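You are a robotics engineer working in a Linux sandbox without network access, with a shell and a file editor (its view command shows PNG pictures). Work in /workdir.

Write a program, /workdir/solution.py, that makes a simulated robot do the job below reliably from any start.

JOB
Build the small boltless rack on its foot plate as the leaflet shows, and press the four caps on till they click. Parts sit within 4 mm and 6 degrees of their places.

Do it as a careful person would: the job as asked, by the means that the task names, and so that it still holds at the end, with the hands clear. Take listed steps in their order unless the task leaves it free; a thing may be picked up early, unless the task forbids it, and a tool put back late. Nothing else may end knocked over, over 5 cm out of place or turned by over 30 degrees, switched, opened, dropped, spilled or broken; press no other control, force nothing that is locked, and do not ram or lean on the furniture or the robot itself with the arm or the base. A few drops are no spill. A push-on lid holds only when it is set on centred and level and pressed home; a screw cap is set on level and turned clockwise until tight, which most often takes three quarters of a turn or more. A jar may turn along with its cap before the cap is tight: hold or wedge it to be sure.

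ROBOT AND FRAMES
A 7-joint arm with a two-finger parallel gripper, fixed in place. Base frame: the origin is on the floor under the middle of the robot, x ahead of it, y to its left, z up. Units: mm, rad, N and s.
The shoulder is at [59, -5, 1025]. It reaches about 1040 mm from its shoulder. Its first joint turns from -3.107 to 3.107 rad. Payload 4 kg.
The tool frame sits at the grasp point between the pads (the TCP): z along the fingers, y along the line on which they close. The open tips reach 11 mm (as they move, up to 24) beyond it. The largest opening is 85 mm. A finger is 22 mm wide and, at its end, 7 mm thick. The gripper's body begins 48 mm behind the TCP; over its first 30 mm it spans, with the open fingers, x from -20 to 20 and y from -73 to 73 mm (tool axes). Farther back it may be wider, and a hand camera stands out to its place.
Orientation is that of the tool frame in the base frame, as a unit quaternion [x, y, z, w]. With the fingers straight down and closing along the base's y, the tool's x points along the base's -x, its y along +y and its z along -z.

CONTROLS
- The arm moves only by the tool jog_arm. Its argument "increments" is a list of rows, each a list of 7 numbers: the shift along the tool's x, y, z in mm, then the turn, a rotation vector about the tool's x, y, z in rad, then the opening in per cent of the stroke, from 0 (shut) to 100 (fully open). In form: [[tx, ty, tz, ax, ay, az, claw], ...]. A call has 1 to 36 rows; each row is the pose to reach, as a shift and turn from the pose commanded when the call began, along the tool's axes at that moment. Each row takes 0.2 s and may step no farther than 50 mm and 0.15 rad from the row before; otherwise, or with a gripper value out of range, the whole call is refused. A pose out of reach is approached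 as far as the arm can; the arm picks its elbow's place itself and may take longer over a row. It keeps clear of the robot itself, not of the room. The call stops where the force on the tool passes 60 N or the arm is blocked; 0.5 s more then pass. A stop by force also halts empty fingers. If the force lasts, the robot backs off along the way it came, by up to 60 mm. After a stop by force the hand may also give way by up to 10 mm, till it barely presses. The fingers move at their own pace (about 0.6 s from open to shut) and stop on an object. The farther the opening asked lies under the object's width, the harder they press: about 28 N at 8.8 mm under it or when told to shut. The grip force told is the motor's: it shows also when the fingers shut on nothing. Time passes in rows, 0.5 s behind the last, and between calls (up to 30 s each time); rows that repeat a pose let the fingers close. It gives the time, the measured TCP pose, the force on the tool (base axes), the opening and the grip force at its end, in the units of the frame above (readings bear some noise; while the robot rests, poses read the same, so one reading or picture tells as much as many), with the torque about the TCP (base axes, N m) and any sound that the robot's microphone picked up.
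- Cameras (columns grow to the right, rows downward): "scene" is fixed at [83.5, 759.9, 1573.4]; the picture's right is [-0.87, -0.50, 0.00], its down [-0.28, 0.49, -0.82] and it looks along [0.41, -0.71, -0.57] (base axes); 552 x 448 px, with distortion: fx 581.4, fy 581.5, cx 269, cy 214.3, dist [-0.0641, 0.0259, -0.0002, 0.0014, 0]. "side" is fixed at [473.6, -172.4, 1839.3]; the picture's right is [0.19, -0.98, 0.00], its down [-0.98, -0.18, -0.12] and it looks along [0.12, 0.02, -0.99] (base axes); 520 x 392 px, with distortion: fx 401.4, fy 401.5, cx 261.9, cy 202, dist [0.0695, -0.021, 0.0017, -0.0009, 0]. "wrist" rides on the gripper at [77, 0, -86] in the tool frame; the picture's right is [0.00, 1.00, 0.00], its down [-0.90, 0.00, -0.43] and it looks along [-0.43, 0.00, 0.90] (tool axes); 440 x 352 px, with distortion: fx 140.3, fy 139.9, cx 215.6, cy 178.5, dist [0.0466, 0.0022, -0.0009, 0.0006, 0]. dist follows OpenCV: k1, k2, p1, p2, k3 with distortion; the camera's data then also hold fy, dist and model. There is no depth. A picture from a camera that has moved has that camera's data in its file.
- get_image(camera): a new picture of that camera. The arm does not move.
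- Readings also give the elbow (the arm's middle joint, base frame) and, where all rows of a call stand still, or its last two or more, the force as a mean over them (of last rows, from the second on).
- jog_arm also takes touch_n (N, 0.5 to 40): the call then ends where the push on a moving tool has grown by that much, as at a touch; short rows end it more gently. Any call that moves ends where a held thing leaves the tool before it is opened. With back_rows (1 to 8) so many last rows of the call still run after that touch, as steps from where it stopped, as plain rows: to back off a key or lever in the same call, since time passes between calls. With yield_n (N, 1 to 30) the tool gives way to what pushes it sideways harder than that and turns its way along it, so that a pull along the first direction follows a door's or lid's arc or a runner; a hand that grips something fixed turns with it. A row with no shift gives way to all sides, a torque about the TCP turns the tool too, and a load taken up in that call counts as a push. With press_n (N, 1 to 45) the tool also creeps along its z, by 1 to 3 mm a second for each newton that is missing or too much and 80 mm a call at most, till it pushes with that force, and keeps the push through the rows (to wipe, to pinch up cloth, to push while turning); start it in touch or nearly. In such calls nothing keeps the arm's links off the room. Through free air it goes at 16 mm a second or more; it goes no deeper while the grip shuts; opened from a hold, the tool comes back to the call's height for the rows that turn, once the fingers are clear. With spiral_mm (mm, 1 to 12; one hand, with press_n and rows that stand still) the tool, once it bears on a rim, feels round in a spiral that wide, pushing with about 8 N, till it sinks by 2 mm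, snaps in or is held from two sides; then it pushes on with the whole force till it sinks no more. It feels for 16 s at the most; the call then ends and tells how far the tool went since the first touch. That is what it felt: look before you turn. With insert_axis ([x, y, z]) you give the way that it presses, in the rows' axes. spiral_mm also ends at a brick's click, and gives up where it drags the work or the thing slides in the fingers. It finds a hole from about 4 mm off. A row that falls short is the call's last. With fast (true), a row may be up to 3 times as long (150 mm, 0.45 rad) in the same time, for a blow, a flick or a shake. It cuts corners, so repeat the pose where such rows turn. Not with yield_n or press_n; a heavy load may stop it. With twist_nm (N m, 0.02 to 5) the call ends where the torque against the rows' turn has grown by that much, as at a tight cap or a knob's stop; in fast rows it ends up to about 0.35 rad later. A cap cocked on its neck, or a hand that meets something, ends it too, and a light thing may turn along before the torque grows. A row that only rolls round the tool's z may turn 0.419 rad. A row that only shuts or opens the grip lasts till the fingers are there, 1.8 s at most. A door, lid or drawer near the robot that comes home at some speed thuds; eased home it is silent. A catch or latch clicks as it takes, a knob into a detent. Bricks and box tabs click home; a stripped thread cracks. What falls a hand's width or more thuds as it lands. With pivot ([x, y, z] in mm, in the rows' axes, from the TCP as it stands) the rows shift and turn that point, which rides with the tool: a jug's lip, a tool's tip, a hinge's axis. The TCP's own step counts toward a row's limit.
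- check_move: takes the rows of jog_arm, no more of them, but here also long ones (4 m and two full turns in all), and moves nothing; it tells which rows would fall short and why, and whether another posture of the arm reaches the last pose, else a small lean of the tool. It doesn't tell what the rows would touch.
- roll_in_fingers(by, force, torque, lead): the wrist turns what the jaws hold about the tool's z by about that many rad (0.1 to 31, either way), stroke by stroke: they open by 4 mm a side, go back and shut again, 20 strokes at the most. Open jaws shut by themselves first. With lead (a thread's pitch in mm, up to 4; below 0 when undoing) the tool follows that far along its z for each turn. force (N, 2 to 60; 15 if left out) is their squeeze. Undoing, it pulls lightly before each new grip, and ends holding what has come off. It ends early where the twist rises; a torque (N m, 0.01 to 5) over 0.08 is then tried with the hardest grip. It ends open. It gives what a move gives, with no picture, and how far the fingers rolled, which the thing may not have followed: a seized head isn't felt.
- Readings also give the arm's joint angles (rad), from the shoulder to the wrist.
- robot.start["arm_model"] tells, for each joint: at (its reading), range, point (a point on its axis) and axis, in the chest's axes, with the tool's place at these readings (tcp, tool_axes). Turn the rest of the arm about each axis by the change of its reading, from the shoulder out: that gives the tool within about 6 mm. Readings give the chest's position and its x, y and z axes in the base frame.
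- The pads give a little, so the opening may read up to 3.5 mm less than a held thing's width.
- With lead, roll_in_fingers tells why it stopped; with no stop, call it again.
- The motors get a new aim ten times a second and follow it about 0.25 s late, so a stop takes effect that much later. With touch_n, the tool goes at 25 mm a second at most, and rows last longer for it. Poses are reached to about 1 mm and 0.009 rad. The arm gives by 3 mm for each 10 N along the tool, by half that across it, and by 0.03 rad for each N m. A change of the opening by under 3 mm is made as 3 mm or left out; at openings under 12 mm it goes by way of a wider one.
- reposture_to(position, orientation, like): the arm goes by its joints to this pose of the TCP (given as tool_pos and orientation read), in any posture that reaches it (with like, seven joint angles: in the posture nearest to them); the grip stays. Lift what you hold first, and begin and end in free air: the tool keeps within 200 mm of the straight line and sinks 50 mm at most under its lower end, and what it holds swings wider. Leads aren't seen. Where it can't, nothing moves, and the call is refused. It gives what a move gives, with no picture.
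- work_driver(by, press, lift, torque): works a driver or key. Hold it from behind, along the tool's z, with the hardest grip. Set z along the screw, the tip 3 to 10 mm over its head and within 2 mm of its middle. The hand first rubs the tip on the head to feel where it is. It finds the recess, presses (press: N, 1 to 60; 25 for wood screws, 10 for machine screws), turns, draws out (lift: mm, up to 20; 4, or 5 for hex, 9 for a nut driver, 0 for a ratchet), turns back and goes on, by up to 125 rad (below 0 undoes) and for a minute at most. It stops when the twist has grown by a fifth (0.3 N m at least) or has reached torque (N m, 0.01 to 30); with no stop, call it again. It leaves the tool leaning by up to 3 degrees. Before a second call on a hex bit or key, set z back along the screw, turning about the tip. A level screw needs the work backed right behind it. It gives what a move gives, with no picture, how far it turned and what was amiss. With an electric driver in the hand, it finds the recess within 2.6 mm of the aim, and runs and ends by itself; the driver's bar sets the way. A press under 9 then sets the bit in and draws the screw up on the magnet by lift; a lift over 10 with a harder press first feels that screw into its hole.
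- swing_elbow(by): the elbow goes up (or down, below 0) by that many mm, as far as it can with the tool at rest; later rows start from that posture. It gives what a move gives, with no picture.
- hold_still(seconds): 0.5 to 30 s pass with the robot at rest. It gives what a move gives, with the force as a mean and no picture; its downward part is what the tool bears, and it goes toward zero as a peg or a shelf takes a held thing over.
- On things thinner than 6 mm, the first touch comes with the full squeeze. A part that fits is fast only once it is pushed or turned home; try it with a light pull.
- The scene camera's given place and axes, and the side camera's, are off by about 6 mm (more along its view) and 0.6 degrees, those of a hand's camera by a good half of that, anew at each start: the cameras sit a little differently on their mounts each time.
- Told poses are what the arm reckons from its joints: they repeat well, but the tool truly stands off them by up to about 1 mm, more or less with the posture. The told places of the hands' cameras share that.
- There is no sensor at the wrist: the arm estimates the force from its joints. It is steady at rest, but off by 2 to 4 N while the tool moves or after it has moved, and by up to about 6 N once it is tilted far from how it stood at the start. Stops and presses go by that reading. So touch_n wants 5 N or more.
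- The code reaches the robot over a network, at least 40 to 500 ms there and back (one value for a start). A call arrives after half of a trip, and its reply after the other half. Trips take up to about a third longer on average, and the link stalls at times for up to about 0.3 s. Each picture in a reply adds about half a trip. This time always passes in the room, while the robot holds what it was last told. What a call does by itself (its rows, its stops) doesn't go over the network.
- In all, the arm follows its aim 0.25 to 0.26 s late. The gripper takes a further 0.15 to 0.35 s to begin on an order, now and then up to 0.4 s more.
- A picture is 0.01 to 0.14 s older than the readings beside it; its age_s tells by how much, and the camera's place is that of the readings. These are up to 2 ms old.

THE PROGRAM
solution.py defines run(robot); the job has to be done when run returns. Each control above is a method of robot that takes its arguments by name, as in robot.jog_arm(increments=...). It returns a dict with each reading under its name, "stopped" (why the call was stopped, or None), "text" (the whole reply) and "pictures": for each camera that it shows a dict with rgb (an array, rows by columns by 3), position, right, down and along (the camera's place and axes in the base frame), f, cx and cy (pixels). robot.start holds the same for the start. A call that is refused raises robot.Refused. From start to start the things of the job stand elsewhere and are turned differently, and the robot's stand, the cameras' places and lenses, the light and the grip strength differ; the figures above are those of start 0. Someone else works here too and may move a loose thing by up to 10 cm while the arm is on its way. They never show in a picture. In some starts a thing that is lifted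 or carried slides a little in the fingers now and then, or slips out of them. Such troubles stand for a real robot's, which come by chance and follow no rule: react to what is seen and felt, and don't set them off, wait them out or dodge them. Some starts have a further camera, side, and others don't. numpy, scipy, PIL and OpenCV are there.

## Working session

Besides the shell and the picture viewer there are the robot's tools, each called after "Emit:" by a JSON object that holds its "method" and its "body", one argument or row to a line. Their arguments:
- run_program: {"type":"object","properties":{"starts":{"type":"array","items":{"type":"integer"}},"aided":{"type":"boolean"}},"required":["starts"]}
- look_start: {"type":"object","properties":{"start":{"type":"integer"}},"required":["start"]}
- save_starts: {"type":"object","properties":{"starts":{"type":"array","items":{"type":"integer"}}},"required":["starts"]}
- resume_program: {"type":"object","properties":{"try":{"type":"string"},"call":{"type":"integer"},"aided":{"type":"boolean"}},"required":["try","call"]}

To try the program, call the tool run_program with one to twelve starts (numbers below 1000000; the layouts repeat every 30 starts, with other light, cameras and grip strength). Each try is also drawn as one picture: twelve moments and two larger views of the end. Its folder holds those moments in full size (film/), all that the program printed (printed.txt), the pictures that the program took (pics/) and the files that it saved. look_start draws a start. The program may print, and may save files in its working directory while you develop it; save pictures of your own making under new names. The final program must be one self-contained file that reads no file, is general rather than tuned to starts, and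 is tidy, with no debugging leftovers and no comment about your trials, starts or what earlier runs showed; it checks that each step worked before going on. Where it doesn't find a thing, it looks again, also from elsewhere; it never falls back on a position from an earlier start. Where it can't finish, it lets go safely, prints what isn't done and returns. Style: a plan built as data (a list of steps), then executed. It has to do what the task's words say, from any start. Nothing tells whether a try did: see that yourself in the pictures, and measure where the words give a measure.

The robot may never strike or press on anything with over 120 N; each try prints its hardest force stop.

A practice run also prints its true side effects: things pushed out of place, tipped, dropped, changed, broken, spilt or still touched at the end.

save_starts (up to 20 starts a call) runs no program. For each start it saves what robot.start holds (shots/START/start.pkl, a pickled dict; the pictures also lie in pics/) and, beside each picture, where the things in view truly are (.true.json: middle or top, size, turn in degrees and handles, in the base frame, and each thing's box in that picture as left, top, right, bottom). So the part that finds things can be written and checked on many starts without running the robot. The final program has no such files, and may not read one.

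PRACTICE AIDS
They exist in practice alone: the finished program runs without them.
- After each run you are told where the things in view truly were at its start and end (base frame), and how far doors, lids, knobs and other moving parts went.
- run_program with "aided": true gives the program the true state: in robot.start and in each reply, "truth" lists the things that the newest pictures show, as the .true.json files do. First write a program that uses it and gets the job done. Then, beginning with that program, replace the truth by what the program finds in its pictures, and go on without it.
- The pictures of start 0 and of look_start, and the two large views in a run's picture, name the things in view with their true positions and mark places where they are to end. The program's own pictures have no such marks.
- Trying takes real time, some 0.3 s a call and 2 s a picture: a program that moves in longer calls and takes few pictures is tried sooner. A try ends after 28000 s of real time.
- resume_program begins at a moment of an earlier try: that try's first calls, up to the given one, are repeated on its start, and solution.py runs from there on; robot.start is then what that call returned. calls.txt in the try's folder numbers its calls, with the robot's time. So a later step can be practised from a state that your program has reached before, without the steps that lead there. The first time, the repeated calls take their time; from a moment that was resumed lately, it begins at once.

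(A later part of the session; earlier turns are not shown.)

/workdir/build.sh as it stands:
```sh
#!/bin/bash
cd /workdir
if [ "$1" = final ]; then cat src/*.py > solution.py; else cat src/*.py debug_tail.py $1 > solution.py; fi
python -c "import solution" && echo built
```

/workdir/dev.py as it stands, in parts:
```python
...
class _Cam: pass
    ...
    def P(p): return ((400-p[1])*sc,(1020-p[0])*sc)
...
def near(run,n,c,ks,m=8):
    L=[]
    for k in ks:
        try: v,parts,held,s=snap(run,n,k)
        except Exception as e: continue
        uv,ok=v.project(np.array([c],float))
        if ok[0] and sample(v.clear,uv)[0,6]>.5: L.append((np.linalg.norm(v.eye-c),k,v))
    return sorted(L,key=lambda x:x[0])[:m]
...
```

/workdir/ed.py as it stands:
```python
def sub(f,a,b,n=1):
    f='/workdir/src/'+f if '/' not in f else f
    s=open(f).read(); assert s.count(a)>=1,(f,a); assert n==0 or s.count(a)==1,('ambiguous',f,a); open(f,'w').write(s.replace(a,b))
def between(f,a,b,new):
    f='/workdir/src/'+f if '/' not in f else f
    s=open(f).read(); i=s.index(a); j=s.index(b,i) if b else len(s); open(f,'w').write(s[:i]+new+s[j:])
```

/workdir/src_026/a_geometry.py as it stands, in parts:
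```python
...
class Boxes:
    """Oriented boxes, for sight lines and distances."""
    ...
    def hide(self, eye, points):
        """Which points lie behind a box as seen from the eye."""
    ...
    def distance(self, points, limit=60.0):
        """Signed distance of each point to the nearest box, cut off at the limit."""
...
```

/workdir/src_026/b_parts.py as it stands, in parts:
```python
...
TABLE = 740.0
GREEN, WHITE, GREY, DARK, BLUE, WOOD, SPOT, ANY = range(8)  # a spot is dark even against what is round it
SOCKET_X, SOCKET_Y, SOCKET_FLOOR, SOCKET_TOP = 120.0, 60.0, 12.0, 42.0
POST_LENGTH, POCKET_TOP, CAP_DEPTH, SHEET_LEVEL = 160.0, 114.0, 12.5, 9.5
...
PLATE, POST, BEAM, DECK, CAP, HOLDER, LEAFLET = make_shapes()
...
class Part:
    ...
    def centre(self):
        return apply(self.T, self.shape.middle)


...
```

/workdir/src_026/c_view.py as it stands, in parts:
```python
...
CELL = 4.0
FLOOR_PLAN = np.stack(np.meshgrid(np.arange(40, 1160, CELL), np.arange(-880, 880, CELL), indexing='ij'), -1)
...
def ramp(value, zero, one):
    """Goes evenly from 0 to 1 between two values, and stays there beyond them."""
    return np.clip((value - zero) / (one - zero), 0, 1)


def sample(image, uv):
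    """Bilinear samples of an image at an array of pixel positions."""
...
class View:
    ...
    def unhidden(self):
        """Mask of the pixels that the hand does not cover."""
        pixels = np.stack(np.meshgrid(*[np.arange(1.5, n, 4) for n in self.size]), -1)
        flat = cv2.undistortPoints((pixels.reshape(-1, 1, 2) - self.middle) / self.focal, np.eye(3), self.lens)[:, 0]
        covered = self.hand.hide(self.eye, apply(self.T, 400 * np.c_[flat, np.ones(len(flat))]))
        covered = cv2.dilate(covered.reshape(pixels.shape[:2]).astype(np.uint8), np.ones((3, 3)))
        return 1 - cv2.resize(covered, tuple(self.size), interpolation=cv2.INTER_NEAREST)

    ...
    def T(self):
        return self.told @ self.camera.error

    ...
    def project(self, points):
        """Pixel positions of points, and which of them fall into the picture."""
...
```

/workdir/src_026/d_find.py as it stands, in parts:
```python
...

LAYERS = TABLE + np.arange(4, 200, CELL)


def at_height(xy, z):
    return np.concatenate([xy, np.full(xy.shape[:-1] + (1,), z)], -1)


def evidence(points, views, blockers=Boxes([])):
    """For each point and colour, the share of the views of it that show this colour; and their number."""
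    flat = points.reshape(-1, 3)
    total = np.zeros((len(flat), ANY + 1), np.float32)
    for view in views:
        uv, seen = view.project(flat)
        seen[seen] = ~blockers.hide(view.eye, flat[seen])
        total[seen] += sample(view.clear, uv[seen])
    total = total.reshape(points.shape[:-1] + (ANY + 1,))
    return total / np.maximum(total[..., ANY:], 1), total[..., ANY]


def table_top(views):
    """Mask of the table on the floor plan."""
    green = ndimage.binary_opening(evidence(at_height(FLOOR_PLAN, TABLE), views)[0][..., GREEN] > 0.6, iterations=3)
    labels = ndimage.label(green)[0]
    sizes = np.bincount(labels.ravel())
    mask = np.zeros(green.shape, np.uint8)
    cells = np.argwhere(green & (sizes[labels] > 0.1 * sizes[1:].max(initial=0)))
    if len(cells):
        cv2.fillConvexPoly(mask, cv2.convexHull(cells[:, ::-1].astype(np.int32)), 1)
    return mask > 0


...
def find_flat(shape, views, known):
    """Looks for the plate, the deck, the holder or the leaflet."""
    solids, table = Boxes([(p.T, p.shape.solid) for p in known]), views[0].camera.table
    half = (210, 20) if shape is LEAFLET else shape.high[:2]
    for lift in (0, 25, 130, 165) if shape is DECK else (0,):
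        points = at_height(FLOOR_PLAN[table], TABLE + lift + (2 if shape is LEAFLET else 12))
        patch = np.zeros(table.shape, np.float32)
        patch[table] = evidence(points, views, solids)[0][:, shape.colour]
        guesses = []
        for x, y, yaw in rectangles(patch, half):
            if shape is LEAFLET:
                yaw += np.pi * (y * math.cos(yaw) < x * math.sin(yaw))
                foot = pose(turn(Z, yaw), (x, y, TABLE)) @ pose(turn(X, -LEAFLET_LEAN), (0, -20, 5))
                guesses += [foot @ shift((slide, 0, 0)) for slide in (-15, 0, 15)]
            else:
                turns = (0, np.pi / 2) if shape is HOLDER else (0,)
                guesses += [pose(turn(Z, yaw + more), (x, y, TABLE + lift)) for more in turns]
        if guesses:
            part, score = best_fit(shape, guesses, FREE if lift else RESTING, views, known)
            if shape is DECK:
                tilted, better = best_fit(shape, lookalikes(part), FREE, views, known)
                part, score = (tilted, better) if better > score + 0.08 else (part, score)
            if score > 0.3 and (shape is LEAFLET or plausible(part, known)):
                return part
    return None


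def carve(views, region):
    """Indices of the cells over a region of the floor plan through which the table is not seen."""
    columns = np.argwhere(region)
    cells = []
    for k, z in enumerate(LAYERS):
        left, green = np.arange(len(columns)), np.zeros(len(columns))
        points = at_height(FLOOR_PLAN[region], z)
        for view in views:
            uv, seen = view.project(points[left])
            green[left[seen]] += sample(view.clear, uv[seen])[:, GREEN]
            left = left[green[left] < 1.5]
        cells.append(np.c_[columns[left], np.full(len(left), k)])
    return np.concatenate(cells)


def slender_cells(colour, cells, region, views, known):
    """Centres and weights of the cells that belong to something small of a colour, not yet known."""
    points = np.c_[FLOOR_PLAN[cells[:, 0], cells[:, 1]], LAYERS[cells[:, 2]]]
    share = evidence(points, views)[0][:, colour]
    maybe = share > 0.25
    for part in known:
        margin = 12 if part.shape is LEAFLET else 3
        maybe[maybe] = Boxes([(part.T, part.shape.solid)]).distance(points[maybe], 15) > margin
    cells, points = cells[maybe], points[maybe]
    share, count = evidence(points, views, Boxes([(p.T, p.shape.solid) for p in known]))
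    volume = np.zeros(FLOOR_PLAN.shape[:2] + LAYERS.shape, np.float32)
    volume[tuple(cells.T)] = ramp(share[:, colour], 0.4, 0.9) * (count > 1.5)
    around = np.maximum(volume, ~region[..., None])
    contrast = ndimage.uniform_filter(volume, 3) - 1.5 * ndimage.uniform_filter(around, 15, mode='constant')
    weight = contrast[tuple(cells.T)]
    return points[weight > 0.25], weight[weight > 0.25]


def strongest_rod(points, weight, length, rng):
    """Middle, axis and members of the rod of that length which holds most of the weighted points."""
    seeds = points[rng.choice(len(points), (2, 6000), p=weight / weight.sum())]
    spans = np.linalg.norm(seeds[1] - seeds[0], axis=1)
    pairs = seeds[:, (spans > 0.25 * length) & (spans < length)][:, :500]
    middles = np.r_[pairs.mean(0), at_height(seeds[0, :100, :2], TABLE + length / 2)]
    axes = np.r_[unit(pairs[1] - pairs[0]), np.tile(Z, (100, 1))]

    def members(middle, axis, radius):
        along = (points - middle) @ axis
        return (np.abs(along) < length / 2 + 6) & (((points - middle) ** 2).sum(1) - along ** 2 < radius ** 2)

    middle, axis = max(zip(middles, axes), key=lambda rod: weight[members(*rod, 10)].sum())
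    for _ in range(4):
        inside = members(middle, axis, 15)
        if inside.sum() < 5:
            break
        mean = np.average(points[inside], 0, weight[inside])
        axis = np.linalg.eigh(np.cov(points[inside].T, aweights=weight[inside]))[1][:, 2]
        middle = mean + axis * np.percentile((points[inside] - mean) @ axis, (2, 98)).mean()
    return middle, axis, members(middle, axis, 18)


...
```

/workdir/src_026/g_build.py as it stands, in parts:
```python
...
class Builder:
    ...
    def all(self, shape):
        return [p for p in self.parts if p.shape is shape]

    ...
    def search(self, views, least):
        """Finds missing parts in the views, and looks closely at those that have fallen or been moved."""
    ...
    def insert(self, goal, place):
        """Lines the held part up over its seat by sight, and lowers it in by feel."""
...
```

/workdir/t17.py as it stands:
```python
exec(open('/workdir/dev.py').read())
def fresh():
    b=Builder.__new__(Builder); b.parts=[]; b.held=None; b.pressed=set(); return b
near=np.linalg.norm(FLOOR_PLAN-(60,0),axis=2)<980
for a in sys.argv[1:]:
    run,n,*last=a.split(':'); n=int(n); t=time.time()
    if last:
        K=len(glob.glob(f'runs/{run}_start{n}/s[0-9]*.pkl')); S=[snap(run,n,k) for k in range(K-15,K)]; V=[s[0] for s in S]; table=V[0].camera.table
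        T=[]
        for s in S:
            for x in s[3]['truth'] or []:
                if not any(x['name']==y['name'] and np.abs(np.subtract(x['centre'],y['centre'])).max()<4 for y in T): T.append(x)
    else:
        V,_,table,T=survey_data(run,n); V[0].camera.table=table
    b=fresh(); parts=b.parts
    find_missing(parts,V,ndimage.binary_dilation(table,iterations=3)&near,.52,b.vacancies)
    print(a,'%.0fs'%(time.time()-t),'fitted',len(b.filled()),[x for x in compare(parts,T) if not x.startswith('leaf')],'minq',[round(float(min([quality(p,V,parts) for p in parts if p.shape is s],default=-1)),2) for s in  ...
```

View /workdir/runs/027_start166/film.png

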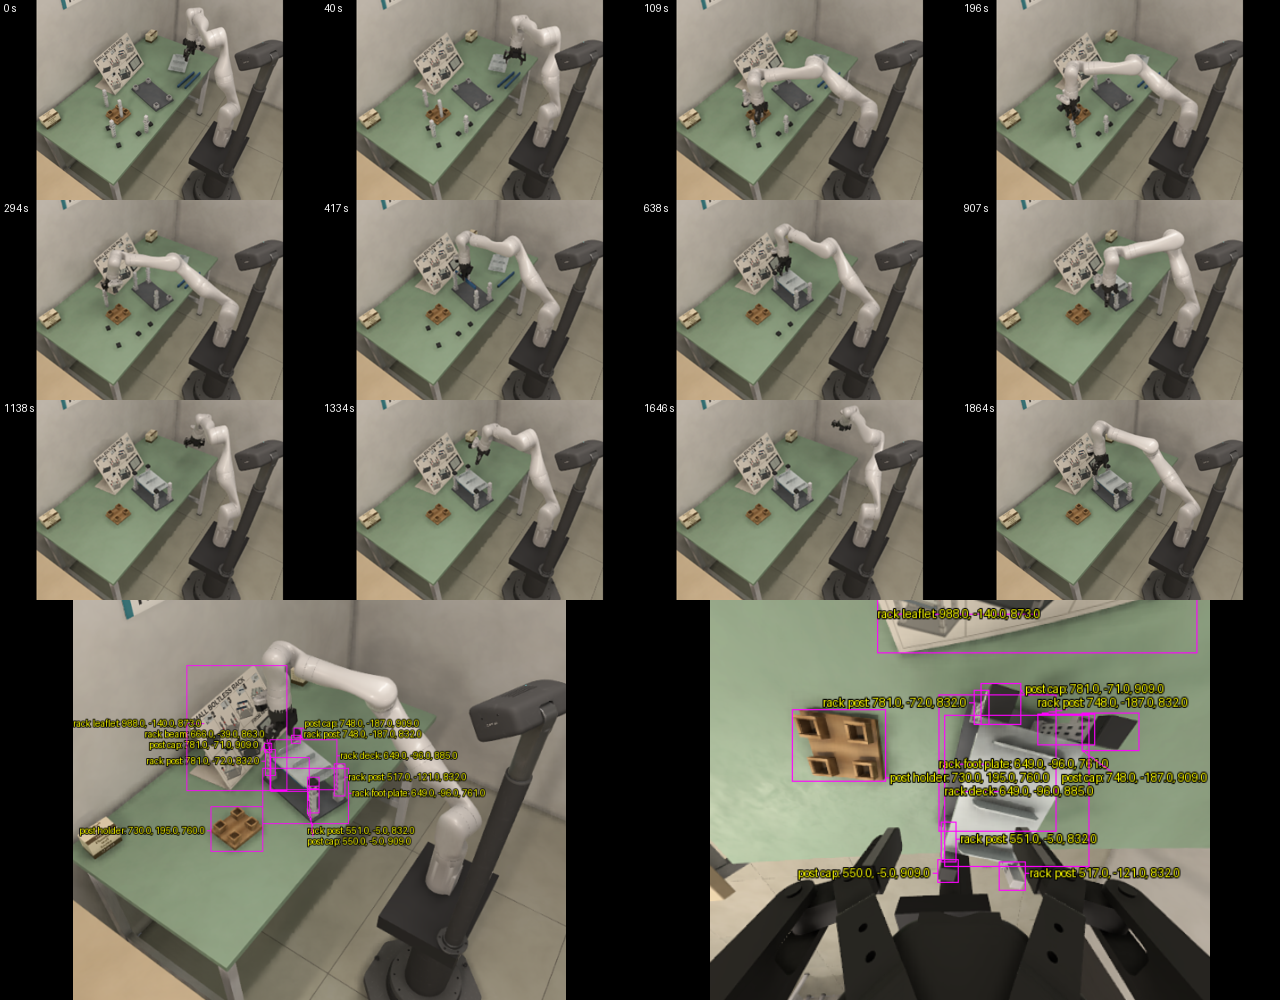

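```bash
cd /workdir && cat src/c_view.py | sed -n 1,135p; sed -n 60,135p src/a_geometry.py
```

```text
# ---------------------------------------------------------------- pictures

# How much a rise, and a fall, of brightness, greenness and blueness speak for the outline of a part of each colour.
RISES = np.array([(0, 4, 0), (1, 0, 0), (0, 0, 0), (0, 0, 1.2), (0, 0, 1.2), (0, 0, 0)])
FALLS = np.array([(0, 0, 0), (0.6, 4, 0), (1, 4, 0), (1.5, 0, 0), (0.7, 0, 0), (0, 0, 1.2)])
BLUR_BIAS = 0.15  # pixels by which blur draws an outline inward
CELL = 4.0
FLOOR_PLAN = np.stack(np.meshgrid(np.arange(40, 1160, CELL), np.arange(-880, 880, CELL), indexing='ij'), -1)

Agreement = namedtuple('Agreement', 'outline colour judged bare')


def ramp(value, zero, one):
    """Goes evenly from 0 to 1 between two values, and stays there beyond them."""
    return np.clip((value - zero) / (one - zero), 0, 1)


def sample(image, uv):
    """Bilinear samples of an image at an array of pixel positions."""
    flat = uv.reshape(-1, 2).astype(np.float32)
    count = len(flat)
    grid = np.concatenate([flat, np.zeros((-count % 512 or 512, 2), np.float32)]).reshape(-1, 512, 2)
    values = cv2.remap(image, grid, None, cv2.INTER_LINEAR, borderMode=cv2.BORDER_REPLICATE)
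    return values.reshape(grid.size // 2, -1)[:count].reshape(uv.shape[:-1] + image.shape[2:])


class Camera:
    """The hand camera's mounting error, the tint in which it sees the table, and the table's mask on the floor plan."""

    def __init__(self, pictures):
        self.error, self.table = np.eye(4), np.ones(FLOOR_PLAN.shape[:2], bool)
        logs = np.concatenate([np.log(cv2.blur(p['rgb'], (5, 5))[::3, ::3].reshape(-1, 3) + 4.0) for p in pictures])
        tints = logs - logs.mean(1, keepdims=True)
        tints = tints[(logs.mean(1) > 4.2) & (np.abs(tints[:, 2] - tints[:, 0]) < 0.35)]
        self.tint = np.median(tints[tints[:, 1] > np.percentile(tints[:, 1], 96) - 0.025], 0)


class View:
    """One picture of the hand camera, with maps of how well each pixel suits each colour."""

    def __init__(self, camera, picture, tool, opening):
        self.camera, self.tool, self.opening = camera, tool, opening
        self.hand = Boxes([(tool, np.array(finger_boxes(opening) + body_boxes(opening)) + [[-0.7], [0.7]])])
        u, _, v = np.linalg.svd(np.array([picture['right'], picture['down'], picture['along']], float).T)
        self.told = pose(u @ v, picture['position'])
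        self.focal = np.array([picture['f'], picture.get('fy', picture['f'])])
        self.middle = np.array([picture['cx'], picture['cy']])
        self.lens = np.array(picture.get('dist', np.zeros(5)), float)
        rgb = picture['rgb'].astype(np.float32)
        self.size = np.array(rgb.shape[1::-1])
        mix = np.array([[1 / 3, -0.5, -1], [1 / 3, 1, 0], [1 / 3, -0.5, 1]], np.float32)
        balanced = (rgb + 4) / np.exp(camera.tint).astype(np.float32)
        light, green, blue = np.moveaxis(np.log(cv2.GaussianBlur(balanced, (0, 0), 0.7)) @ mix, 2, 0)
        table = (np.abs(green) < 0.04) & (np.abs(blue) < 0.08) & (light > 4)
        level = np.median(light[table]) if table.sum() > 300 else 5.0
        light = light - level
        self.features = balanced @ mix / np.float32(np.exp(level))
        plain = ramp(np.abs(blue), 0.32, 0.2)
        neutral = plain * ramp(green, -0.05, -0.09)
        dark = plain * np.maximum(ramp(light, -0.65, -0.9), neutral * ramp(light, -0.3, -0.6))
        around = cv2.medianBlur((255 * ramp(light, -3, 1)).astype(np.uint8), 31) * (4 / 255) - 3
        self.suits = np.stack([
            plain * ramp(green, -0.09, -0.05) * ramp(light, -0.95, -0.65),
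            neutral * ramp(light, -0.55, -0.2) * ramp(blue, -0.17, -0.11),
            neutral * ramp(light, -1.2, -0.9) * ramp(light, 0.2, 0.0),
            dark,
            ramp(blue, 0.2, 0.36),
            ramp(blue, -0.3, -0.45),
            dark * ramp(light - around, -0.15, -0.35),
            np.ones_like(light)], 2).astype(np.float32)
        self.clear = self.suits * self.unhidden()[..., None]

    def unhidden(self):
        """Mask of the pixels that the hand does not cover."""
        pixels = np.stack(np.meshgrid(*[np.arange(1.5, n, 4) for n in self.size]), -1)
        flat = cv2.undistortPoints((pixels.reshape(-1, 1, 2) - self.middle) / self.focal, np.eye(3), self.lens)[:, 0]
        covered = self.hand.hide(self.eye, apply(self.T, 400 * np.c_[flat, np.ones(len(flat))]))
        covered = cv2.dilate(covered.reshape(pixels.shape[:2]).astype(np.uint8), np.ones((3, 3)))
        return 1 - cv2.resize(covered, tuple(self.size), interpolation=cv2.INTER_NEAREST)

    @property
    def T(self):
        return self.told @ self.camera.error

    @property
    def eye(self):
        return self.T[:3, 3]

    def project(self, points):
        """Pixel positions of points, and which of them fall into the picture."""
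        local = apply(inv(self.T), points)
        depth = np.maximum(local[..., 2], 1e-3)
        x, y = local[..., 0] / depth, local[..., 1] / depth
        r2 = x * x + y * y
        ahead = (depth > 10) & (r2 < ((self.size / self.focal) ** 2).sum() / 3)
        r2 = np.minimum(r2, 9)
        k1, k2, p1, p2, k3 = self.lens
        radial = 1 + r2 * (k1 + r2 * (k2 + r2 * k3))
        uv = np.stack([x * radial + 2 * p1 * x * y + p2 * (r2 + 2 * x * x),
                       y * radial + 2 * p2 * x * y + p1 * (r2 + 2 * y * y)], -1) * self.focal + self.middle
        return uv, ahead & (uv > 3).all(-1) & (uv < self.size - 4).all(-1)

    def sees(self, points, blockers):
        """Which points are in the picture and hidden neither by the hand nor by the blockers."""
        seen = self.project(points)[1]
        for boxes in (self.hand, blockers):
            seen[seen] = ~boxes.hide(self.eye, points[seen])
        return seen

    def against_table(self, points, screens):
        """Which points have the table as their backdrop, and not the floor or one of the screens."""
        rays = points - self.eye
        ends = self.eye + rays * (TABLE - self.eye[2]) / np.minimum(rays[:, 2:], -1)
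        cells = ((ends[:, :2] - FLOOR_PLAN[0, 0]) / CELL).round().astype(int)
        cells = np.clip(cells, 0, np.array(self.camera.table.shape) - 1)
        return self.camera.table[tuple(cells.T)] & ~screens.hide(self.eye, ends)


def visible_edges(view, shape, T, blockers):
    """The edge samples of a shape that show in a view.

    Returns the points and directions in the shape's frame, a direction along the brighter
    or only visible face, the colours, and which samples lie on the outline.
    """
    eye = apply(inv(T), view.eye)
    rays = eye - shape.marks[:, :3]
    squares = (rays ** 2).sum(1)
    e = np.r_[shape.edges, shape.marks[(squares < 280 ** 2) & ((rays * shape.marks[:, 6:9]).sum(1) > squares / 1000)]]
    sight = unit(eye - e[:, :3])
    n1, n2 = e[:, 6:9], e[:, 9:12]
    f1, f2 = (sight * n1).sum(1), (sight * n2).sum(1)
    outline = f1 * f2 < 0
    brighter = (n1 - n2) @ T[2, :3]
    crease = (np.minimum(f1, f2) > 0.25) & (np.abs(brighter) > 0.6)
    keep = outline | crease
    return Ts


def unit(v):
    return v / np.maximum(np.linalg.norm(v, axis=-1, keepdims=True), 1e-9)


def about(point, R):
    """The motion that turns things by R about a point."""
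    return pose(R, point - R @ point)


def aligning(a, b):
    """The least rotation that takes direction a to direction b."""
    axis = np.cross(a, b)
    return turn(unit(axis), math.atan2(np.linalg.norm(axis), a @ b))


def gap(A, B):
    """Distance and angle between two poses."""
    return np.linalg.norm(A[:3, 3] - B[:3, 3]), np.linalg.norm(rotvec(A[:3, :3].T @ B[:3, :3]))


def spaced(low, high, step):
    """Values from low to high, both included, at most a step apart."""
    return np.linspace(low, high, max(2, math.ceil((high - low) / step) + 1))


def centred(low, high, step):
    """The middles of the pieces, each about a step long, that make up a range."""
    count = max(1, round((high - low) / step))
    return low + (np.arange(count) + 0.5) * (high - low) / count


class Boxes:
    """Oriented boxes, for sight lines and distances."""

    def __init__(self, groups):
        """groups: pairs of a pose and an array of (low corner, high corner) in that frame."""
        groups = [(T, np.asarray(b, float)) for T, b in groups] or [(np.eye(4), np.zeros((0, 2, 3)))]
        self.R = np.concatenate([np.tile(T[:3, :3], (len(b), 1, 1)) for T, b in groups])
        self.centre = np.concatenate([apply(T, b.mean(1)) for T, b in groups])
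        self.half = np.concatenate([(b[:, 1] - b[:, 0]) / 2 for T, b in groups])

    def hide(self, eye, points):
        """Which points lie behind a box as seen from the eye."""
        if not len(points) or not len(self.R):
            return np.zeros(len(points), bool)
        rays = (points - eye).astype(np.float32)
        origin = np.einsum('bij,bi->bj', self.R, eye - self.centre)
        near, far = 0.0, 1.0
        for k in range(3):
            rate = 1 / (rays @ self.R[:, :, k].T.astype(np.float32) + 1e-9)
            a = (-self.half[:, k] - origin[:, k]).astype(np.float32) * rate
            b = (self.half[:, k] - origin[:, k]).astype(np.float32) * rate
            near, far = np.maximum(near, np.minimum(a, b)), np.minimum(far, np.maximum(a, b))
        return (near < far).any(1)

    def distance(self, points, limit=60.0):
        """Signed distance of each point to the nearest box, cut off at the limit."""
        flat = points.reshape(-1, 3).astype(np.float32)
        result = np.full(len(flat), limit, np.float32)
        if not len(flat):
            return result.reshape(points.shape[:-1])
        extent = np.einsum('bij,bj->bi', np.abs(self.R), self.half) + limit
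        low, high = self.centre - extent, self.centre + extent
        x, y, z = flat.T.copy()
        for b in np.flatnonzero((low < flat.max(0)).all(1) & (high > flat.min(0)).all(1)):
            near = np.flatnonzero((z < high[b, 2]) & (x > low[b, 0]) & (x < high[b, 0])
                                  & (y > low[b, 1]) & (y < high[b, 1]))
            d = np.abs((flat[near] - self.centre[b]) @ self.R[b]) - self.half[b]
            d = np.linalg.norm(np.maximum(d, 0), axis=1) + np.minimum(d.max(1), 0)
            result[near] = np.minimum(result[near], d)
        return result.reshape(points.shape[:-1])
```

```bash
cd /workdir && sed -n 135,285p src/c_view.py; grep -n "suits\|\.clear\|features" src/*.py | cut -c1-170
```

```text
    keep = outline | crease
    keep[keep] = view.sees(apply(T, (e[:, :3] + 0.25 * (n1 + n2))[keep]), blockers)
    first = np.where(outline, f1 > 0, brighter > 0)[:, None]
    inward = np.where(outline[:, None], -(n1 + n2), np.where(first, -n2, -n1))
    return e[keep, :3], e[keep, 3:6], inward[keep], e[keep, 12].astype(int), outline[keep]


def pad_edges(opening):
    """Edge samples of the finger pads in the tool frame, in the form of visible_edges."""
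    w, tip = opening / 2, tip_reach(opening)
    rows = []
    for s in (-1, 1):
        rows += [((11, s * (w + y), tip - 37.7), Y, Z, False) for y in (2, 3, 4, 5, 6)]
        rows += [((11, s * (w + 1.3), tip - z), Z, s * Y, False) for z in range(8, 35, 3)]
        rows += [((-11, s * (w + 0.3), tip - z), Z, X, True) for z in range(6, 30, 3)]
        rows += [((x, s * (w + 0.3), tip), X, -Z, True) for x in range(-6, 7, 3)]
    points, along, inward, outline = (np.array(column) for column in zip(*rows))
    return points, along, inward, np.full(len(rows), DARK), outline


def match_edges(view, T, edges, reach):
    """Looks across each edge sample for its edge in the picture, some `reach` pixels each way.

    Returns the points, their outward pixel normals, the offsets found and their weights.
    """
    points, along, inward, colours, outline = edges
    P = apply(T, points)
    uv = view.project(P)[0]
    tangent = view.project(apply(T, points + along))[0] - uv
    density = np.minimum(1, 1.5 * np.linalg.norm(tangent, axis=1))
    tangent = unit(tangent)
    normal = tangent[:, ::-1] * (1, -1)
    normal *= -np.sign(((view.project(apply(T, points + inward))[0] - uv) * normal).sum(1))[:, None]
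    half = math.ceil(4 * reach) + 5
    offsets = np.arange(-half, half + 1) / 2
    line = uv[:, None] + offsets[:, None] * normal[:, None]
    profile = sum(sample(view.features, line + s * tangent[:, None]) for s in (-0.8, 0.8)) / 2
    change = profile[:, :-2] - profile[:, 2:]
    rises, falls = np.where(outline[:, None], RISES[colours], (1, 0, 0)), outline[:, None] * FALLS[colours]
    strength = np.linalg.norm(np.maximum(change * rises[:, None], -change * falls[:, None]), axis=2)
    suits = sample(view.suits, line)
    suits[..., WHITE] = np.maximum(suits[..., WHITE], 0.8 * suits[..., GREY])  # white in the shade
    suits = suits[np.arange(len(uv)), :, colours]
    inside = np.maximum(suits[:, :-8], suits[:, 2:-6])
    before, middle, after = strength[:, 2:-4], strength[:, 3:-3], strength[:, 4:-2]
    score = (middle >= before) * (middle > after) * ramp(middle, 0.03, 0.15) * (0.1 + 0.9 * inside)
    beyond = np.minimum(suits[:, 7:-1], suits[:, 8:])
    score *= 1 - 0.5 * beyond * outline[:, None]
    best = (score * (1 + middle) * np.exp(-0.5 * (offsets[4:-4] / reach) ** 2)).argmax(1)
    a, b, c, weight = (v[np.arange(len(uv)), best] for v in (before, middle, after, score))
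    found = offsets[4:-4][best] + 0.25 * np.clip((a - c) / np.minimum(a - 2 * b + c, -1e-6), -1, 1)
    return P, normal, found + BLUR_BIAS * outline, weight, density


def stiffness(T, move, twist, pivot=(0, 0, 0)):
    """Information matrix of a pose that is known to `move` mm and `twist` rad about a pivot, in the axes of T."""
    R = T[:3, :3].T
    lever = np.cross(np.eye(3), np.asarray(pivot, float)).T
    rows = np.block([[R, R @ lever], [np.zeros((3, 3)), R]]) / np.r_[move * np.ones(3), twist * np.ones(3)][:, None]
    return rows.T @ rows


RESTING = stiffness(np.eye(4), (30, 30, 0.15), (0.002, 0.002, 1))
UPRIGHT = stiffness(np.eye(4), (30, 30, 10), (0.01, 0.01, 1))
FREE = stiffness(np.eye(4), 20, 0.3)


def edge_terms(view, T, centre, edges, reach):
    """Offsets of edge samples, their weights, and their slopes for moves of the thing and of the camera."""
    P, normal, found, weight, density = match_edges(view, T, edges, reach)
    local = apply(inv(view.T), P)
    slope = normal * view.focal / local[:, 2:]
    slope = np.c_[slope, -(slope * local[:, :2]).sum(1) / local[:, 2]]
    pull = slope @ view.T[:3, :3].T
    return found, weight * density, np.c_[pull, np.cross(P - centre, pull)], -np.c_[slope, np.cross(local, slope)]


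def fit(priors, views, scenery, reaches=(3, 2, 1.5, 1, 0.7), calibrate=False):
    """Moves parts, and if asked the camera on its mount, till their edges meet those in the views.

    priors maps each part to the information matrix that ties it to its present pose;
    scenery lists the other things that may hide them.
    """
    if not views:
        return
    parts, camera = list(priors), views[0].camera
    ties = [priors[p] for p in parts] + [stiffness(np.eye(4), 3, 0.006)]
    moved, mount = np.zeros((len(ties), 6)), 6 * len(parts) + np.arange(6)
    moved[-1] = calibrate * np.r_[camera.error[:3, 3], rotvec(camera.error[:3, :3])]
    for stage, reach in enumerate(reaches):
        if stage % 2 == 0:
            blockers = Boxes([(p.T, p.shape.boxes) for p in dict.fromkeys(parts + list(scenery))])
            shown = [(i, view, visible_edges(view, part.shape, part.T, blockers))
                     for i, part in enumerate(parts) for view in views]
        terms = []
        for i, view, edges in shown:
            if len(edges[0]) >= 6:
                found, weight, by_part, by_camera = edge_terms(view, parts[i].T, parts[i].centre, edges, reach)
                terms.append((found, weight, np.c_[by_part, calibrate * by_camera], np.r_[6 * i + np.arange(6), mount]))
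        for view in views if calibrate else ():
            found, weight, _, by_camera = edge_terms(view, view.tool, 0, pad_edges(view.opening), reach + 1)
            terms.append((found, 8 * weight, by_camera, mount))
        step = np.zeros(moved.size)
        for _ in range(4):
            H, g = np.zeros((moved.size,) * 2), np.zeros(moved.size)
            for k, tie in enumerate(ties):
                H[6 * k:6 * k + 6, 6 * k:6 * k + 6] = tie
                g[6 * k:6 * k + 6] = -tie @ moved[k]
            for found, weight, J, columns in terms:
                w = weight / (1 + ((found - J @ step[columns]) / (0.6 * reach)) ** 2) ** 2 / reach ** 2
                H[np.ix_(columns, columns)] += J.T @ (J * w[:, None])
                g[columns] += J.T @ (found * w)
            step = np.linalg.solve(H, g)
        step = step.reshape(-1, 6)
        moved += step
        for part, d in zip(parts, step):
            part.T = shift(d[:3]) @ about(part.centre, turn(d[3:])) @ part.T
        camera.error = camera.error @ pose(turn(step[-1, 3:]), step[-1, :3])


def agreement(part, views, scenery):
    """How well a part's pose explains the views.

    Returns the share of its outline found in place, the share of its faces that show in their
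    colour, how many outline samples could be judged, and the share of its faces that show bare table.
    """
    blockers = Boxes([(p.T, p.shape.boxes) for p in dict.fromkeys([part] + list(scenery))])
    screens = Boxes([(p.T, p.shape.boxes) for p in scenery if p.shape is LEAFLET and p is not part])
    faces = part.shape.faces
    P, N = apply(part.T, faces[:, :3] + 0.3 * faces[:, 3:6]), faces[:, 3:6] @ part.T[:3, :3].T
    met = judged = coloured = bare = area = 0.0
    for view in views:
        edges = visible_edges(view, part.shape, part.T, blockers)
        if len(edges[0]) >= 6:
            points, _, found, weight, density = match_edges(view, part.T, edges, 1.0)
            counted = density * edges[4]
            if part.shape is POST:  # it hardly shows against the floor or the leaflet
                counted *= 0.2 + 0.8 * view.against_table(points, screens)
            met += (counted * ramp(weight, 0.05, 0.4) * ramp(np.abs(found), 1.4, 0.6)).sum()
            judged += counted.sum()
        facing = (unit(view.eye - P) * N).sum(1)
        seen = facing > 0.1
        seen[seen] = view.sees(P[seen], blockers)
        size = (facing * np.minimum(1, 1.5 * view.focal[0] / np.linalg.norm(view.eye - P, axis=1)) ** 2)[seen]
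        suits = sample(view.suits, view.project(P[seen])[0])
        coloured += size @ suits[np.arange(len(size)), faces[seen, 6].astype(int)]
        bare += size @ suits[:, GREEN]
        area += size.sum()
    return Agreement(met / max(judged, 1e-6), coloured / max(area, 1e-6), judged, bare / max(area, 1))


src/c_view.py:39:    """One picture of the hand camera, with maps of how well each pixel suits each colour."""
src/c_view.py:57:        self.features = balanced @ mix / np.float32(np.exp(level))
src/c_view.py:62:        self.suits = np.stack([
src/c_view.py:71:        self.clear = self.suits * self.unhidden()[..., None]
src/c_view.py:171:    profile = sum(sample(view.features, line + s * tangent[:, None]) for s in (-0.8, 0.8)) / 2
src/c_view.py:175:    suits = sample(view.suits, line)
src/c_view.py:176:    suits[..., WHITE] = np.maximum(suits[..., WHITE], 0.8 * suits[..., GREY])  # white in the shade
src/c_view.py:177:    suits = suits[np.arange(len(uv)), :, colours]
src/c_view.py:178:    inside = np.maximum(suits[:, :-8], suits[:, 2:-6])
src/c_view.py:181:    beyond = np.minimum(suits[:, 7:-1], suits[:, 8:])
src/c_view.py:279:        suits = sample(view.suits, view.project(P[seen])[0])
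src/c_view.py:280:        coloured += size @ suits[np.arange(len(size)), faces[seen, 6].astype(int)]
src/c_view.py:281:        bare += size @ suits[:, GREEN]
src/d_find.py:17:        total[seen] += sample(view.clear, uv[seen])
src/d_find.py:45:        near = sorted((v for v in views if sample(v.clear, v.project(part.centre[None])[0])[0, ANY] > 0.5
src/d_find.py:123:            green[left[seen]] += sample(view.clear, uv[seen])[:, GREEN]
src/d_find.py:220:            light = np.percentile(sample(view.features, view.project(mouth)[0])[:, 0], 15)
src/e_plan.py:159:        at_a, at_b = (min(c, 0.7 * c) for c in self.clearance(np.array([start, goal]), opening, room, load))
src/e_plan.py:169:            good[good] = self.clearance(Ts[good], opening, room, load) > need[good]
src/e_plan.py:208:            cost[self.clearance(Ts, opening, self.room()) < 22] = np.inf
src/e_plan.py:221:        cost[self.clearance(raised(Ts, 3), 0, self.room(cap)) < 2] = np.inf
src/e_plan.py:236:        if self.clearance(column[:1], width, room)[0] < 1.5:
src/e_plan.py:241:            if self.clearance(column, opening, room).min() > 1.5 and \
src/e_plan.py:366:                if self.clearance(ways[:, k], END_OPENING, room).min() > 1.5:
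src/g_build.py:156:        roomy = self.planner.clearance(stations, 85, self.planner.room()) > 15
src/g_build.py:529:        self.planner.visited.clear()
```

```bash
cd /workdir && cat > /tmp/e.py <<'EOF'
import sys; sys.path.insert(0,'/workdir')
from ed import *
sub('b_parts.py','''GREEN, WHITE, GREY, DARK, BLUE, WOOD, SPOT, ANY = range(8)  # a spot is dark even against what is round it
''','''# Colours of pixels. A spot is dark even against what is round it; all that the hand does not cover suits ANY.
GREEN, WHITE, GREY, DARK, BLUE, WOOD, SPOT, ANY = range(8)
''')
sub('c_view.py','''        self.suits = np.stack([
''','''        suits = [
''')
sub('c_view.py','''            np.ones_like(light)], 2).astype(np.float32)
        self.clear = self.suits * self.unhidden()[..., None]
''','''            self.unhidden()]
        self.suits = np.stack([np.rint(255 * suit).astype(np.uint8) for suit in suits], 2)

    def colours(self, uv):
        """How well the picture suits each colour at an array of pixel positions, from 0 to 1."""
        return sample(self.suits, uv) / np.float32(255)
''')
sub('c_view.py','sample(view.suits, line)','view.colours(line)')
sub('c_view.py','sample(view.suits, view.project(P[seen])[0])','view.colours(view.project(P[seen])[0])')
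between('d_find.py','def evidence(','def table_top(','''def evidence(points, colour, views, blockers=Boxes([])):
    """For each point, the share of the views of it that show a colour; and their number."""
    flat = points.reshape(-1, 3)
    total = np.zeros((len(flat), 2), np.float32)
    for view, first in itertools.product(views, range(0, len(flat), BATCH)):
        batch = flat[first:first + BATCH]
        uv, seen = view.project(batch)
        seen[seen] = ~blockers.hide(view.eye, batch[seen])
        suits = view.colours(uv[seen])
        total[first + np.flatnonzero(seen)] += suits[:, [colour, ANY]] * suits[:, [ANY]]
    showing, count = total.T.reshape((2,) + points.shape[:-1])
    return showing / np.maximum(count, 1), count


''')
sub('d_find.py','''LAYERS = TABLE + np.arange(4, 200, CELL)
''','''LAYERS = TABLE + np.arange(4, 200, CELL)
BATCH = 10000  # so many points are traced at a time, to spare memory
''')
sub('d_find.py','evidence(at_height(FLOOR_PLAN, TABLE), views)[0][..., GREEN] > 0.6','evidence(at_height(FLOOR_PLAN, TABLE), GREEN, views)[0] > 0.6')
sub('d_find.py','sample(v.clear, v.project(part.centre[None])[0])[0, ANY] > 0.5','v.colours(v.project(part.centre[None])[0])[0, ANY] > 0.5')
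sub('d_find.py','evidence(points, views, solids)[0][:, shape.colour]','evidence(points, shape.colour, views, solids)[0]')
sub('d_find.py','sample(view.clear, uv[seen])[:, GREEN]','view.colours(uv[seen])[:, [GREEN, ANY]].prod(1)')
sub('d_find.py','''        cells.append(np.c_[columns[left], np.full(len(left), k)])
''','''        cells.append(np.c_[columns[left], np.full(len(left), k)].astype(np.int16))
''')
between('d_find.py','''    share = evidence(points, views)[0][:, colour]''','def strongest_rod(','''    maybe = evidence(points, colour, views)[0] > 0.25
    for part in known:
        margin = 12 if part.shape is LEAFLET else 3
        maybe[maybe] = Boxes([(part.T, part.shape.solid)]).distance(points[maybe], 15) > margin
    cells, points = tuple(cells[maybe].T), points[maybe]
    share, count = evidence(points, colour, views, Boxes([(p.T, p.shape.solid) for p in known]))
    volume = np.zeros(FLOOR_PLAN.shape[:2] + LAYERS.shape, np.float32)
    volume[cells] = ramp(share, 0.4, 0.9) * (count > 1.5)
    weight = ndimage.uniform_filter(volume, 3)[cells]
    volume[~region] = 1
    weight -= 1.5 * ndimage.uniform_filter(volume, 15, mode='constant')[cells]
    return points[weight > 0.25], weight[weight > 0.25]


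''')
EOF
python /tmp/e.py; sed -i 's/sample(v.clear,uv)/v.colours(uv)/' dev.py; OMP_NUM_THREADS=1 python t18.py; sed -n 55,80p src/c_view.py
```

```text
import 91 MB peak; 91 now
views 15 161 MB peak; 162 now
table 162 MB peak; 162 now
find_flat 164 MB peak; 165 now
find_flat 164 MB peak; 165 now
find_flat 164 MB peak; 165 now
find_flat 164 MB peak; 165 now
carve 167 MB peak; 167 now
slender_cells 213 MB peak; 190 now
find_small 213 MB peak; 191 now
slender_cells 248 MB peak; 184 now
find_small 248 MB peak; 184 now
slender_cells 248 MB peak; 168 now
find_small 248 MB peak; 168 now
found 248 MB peak; 168 now
grips 248 MB peak; 168 now
grips 248 MB peak; 168 now
grips 248 MB peak; 168 now
grips 248 MB peak; 168 now
move 248 MB peak; 169 now
        level = np.median(light[table]) if table.sum() > 300 else 5.0
        light = light - level
        self.features = balanced @ mix / np.float32(np.exp(level))
        plain = ramp(np.abs(blue), 0.32, 0.2)
        neutral = plain * ramp(green, -0.05, -0.09)
        dark = plain * np.maximum(ramp(light, -0.65, -0.9), neutral * ramp(light, -0.3, -0.6))
        around = cv2.medianBlur((255 * ramp(light, -3, 1)).astype(np.uint8), 31) * (4 / 255) - 3
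        suits = [
            plain * ramp(green, -0.09, -0.05) * ramp(light, -0.95, -0.65),
            neutral * ramp(light, -0.55, -0.2) * ramp(blue, -0.17, -0.11),
            neutral * ramp(light, -1.2, -0.9) * ramp(light, 0.2, 0.0),
            dark,
            ramp(blue, 0.2, 0.36),
            ramp(blue, -0.3, -0.45),
            dark * ramp(light - around, -0.15, -0.35),
            self.unhidden()]
        self.suits = np.stack([np.rint(255 * suit).astype(np.uint8) for suit in suits], 2)

    def colours(self, uv):
        """How well the picture suits each colour at an array of pixel positions, from 0 to 1."""
        return sample(self.suits, uv) / np.float32(255)

    def unhidden(self):
        """Mask of the pixels that the hand does not cover."""
        pixels = np.stack(np.meshgrid(*[np.arange(1.5, n, 4) for n in self.size]), -1)
        flat = cv2.undistortPoints((pixels.reshape(-1, 1, 2) - self.middle) / self.focal, np.eye(3), self.lens)[:, 0]
```

```bash
cd /workdir && ./build.sh && export OMP_NUM_THREADS=1; (python t17.py 024:35 018:29 018:6 018:15 018:21 > /tmp/a.txt 2>&1 &  python t17.py  018:25 018:4 018:22 018:28 > /tmp/b.txt 2>&1; wait); cat /tmp/a.txt /tmp/b.txt | cut -c1-300
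cat > t19.py <<'EOF'
import glob,re,numpy as np
# where dropped parts came to rest, against where the hand stood when it lost them
for f in sorted(glob.glob('runs/0[12]*_start*/log.txt')):
    L=open(f).read().split('\n')
    for i,l in enumerate(L):
        if 'TROUBLE' in l and 'fell out' in l:
            m=re.search(r'RECOVER (\w+)',L[i+1])
            if not m or m[1]!='cap': continue
            forced=any('DROP' in x for x in L[i-5:i])
            j=next(j for j in range(i,0,-1) if ' jog ' in L[j]); pos=eval(re.search(r'(\[[^\]]*\]) F',L[j])[1])
            k=next(k for k in range(i,0,-1) if 'TAKE' in L[k])
            nxt=next((x for x in L[i:] if 'SURVEY' in x),''); prev=next(x for x in L[i::-1] if 'SURVEY' in x)
            caps=lambda s:[np.array(eval(c)) for c in re.findall(r'cap(\[[^\]]*\])',s)]
            new=[c for c in caps(nxt) if c[2]<900 and all(np.linalg.norm(c-p)>8 for p in caps(prev))]
            print(f[5:-8],'forced' if forced else 'real  ',np.round(pos).astype(int),[(c.tolist(),int(np.hypot(*(c-pos)[:2]))) for c in new])
EOF
python t19.py
```

```text
built
024:35 13s fitted 6 [] minq [0.8, 0.89, 0.92]
018:29 24s fitted 0 [] minq [0.81, 0.9, 0.96]
018:6 21s fitted 0 [] minq [0.81, 0.83, 0.96]
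018:15 22s fitted 0 [] minq [0.84, 0.85, 0.94]
018:21 25s fitted 0 [] minq [0.68, 0.86, 0.89]
018:25 24s fitted 0 [] minq [0.76, 0.79, 0.89]
018:4 24s fitted 0 ['deck[754, -554, 758] d[-0.5, 2.7, -0.0] y0.5 t0/0'] minq [0.75, 0.91, 0.95]
018:22 21s fitted 0 [] minq [0.69, 0.85, 0.72]
018:28 23s fitted 0 [] minq [0.7, 0.82, 0.89]
012_start17 real   [680 -75 946] [([636, 19, 754], 103)]
013_start15 real   [780 303 903] [([834, 32, 754], 276)]
013_start15 real   [ 552 -319  840] []
016_start14 forced [ 742 -175 1010] [([798, -33, 748], 153)]
016_start14 forced [ 684 -152  976] [([692, -144, 886], 11)]
016_start14 forced [647  -8 928] [([645, 32, 748], 40)]
016_start16 forced [665 268 855] [([636, 316, 748], 56)]
016_start16 forced [758  59 934] [([532, 45, 748], 226)]
016_start16 forced [597 170 852] [([535, 210, 749], 73)]
016_start19 forced [ 557 -208  965] [([591, -85, 753], 127)]
016_start19 real   [514 190 842] [([505, 212, 748], 24)]
016_start19 forced [ 675 -299  950] [([697, -444, 748], 146)]
016_start19 forced [467  68 857] [([468, 65, 748], 3)]
016_start23 forced [ 650 -167  980] [([650, -171, 886], 4)]
016_start23 forced [676  38 900] [([699, 55, 749], 28)]
017_start14 forced [ 742 -175 1012] []
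017_start14 forced [ 684 -151  977] [([686, -127, 887], 24)]
017_start14 forced [630 139 893] []
017_start19 forced [ 490 -276  962] [([499, -250, 886], 27)]
017_start19 forced [ 432 -220  965] [([644, -312, 754], 230)]
017_start20 forced [599 -15 901] [([581, 34, 748], 52)]
017_start20 forced [599 -40 897] [([531, 57, 748], 118)]
017_start20 forced [ 593 -130  936] [([571, -96, 753], 40)]
018_start22 real   [658 -10 962] [([542, 47, 748], 129)]
020_start125 real   [726  97 867] [([771, 98, 748], 44)]
021_start139 real   [588 -47 902] [([558, -39, 754], 31)]
021_start139 real   [ 661 -124  964] [([671, -69, 749], 55)]
021_start139 real   [601 276 804] [([608, 252, 754], 24)]
021_start147 real   [588  -4 896] [([520, 28, 749], 74)]
022_start30 forced [528 -11 858] [([525, 67, 753], 77)]
022_start30 forced [659 -27 972] []
022_start44 forced [689   4 974] [([661, -8, 749], 30)]
022_start44 forced [702 -33 959] [([500, 321, 749], 407), ([723, 352, 754], 385)]
022_start44 forced [ 455 -171 1012] [([454, -157, 749], 14)]
022_start49 real   [618 -93 873] [([560, -77, 749], 60)]
022_start53 forced [ 647 -161  978] [([648, -162, 887], 1)]
022_start53 forced [692 -69 949] [([754, -138, 749], 92)]
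022_start53 forced [550  44 890] [([492, 109, 748], 86)]
022_start53 real   [587 326 794] [([578, 343, 754], 19)]
026_start156 real   [694 456 798] [([695, 465, 748], 9)]
```

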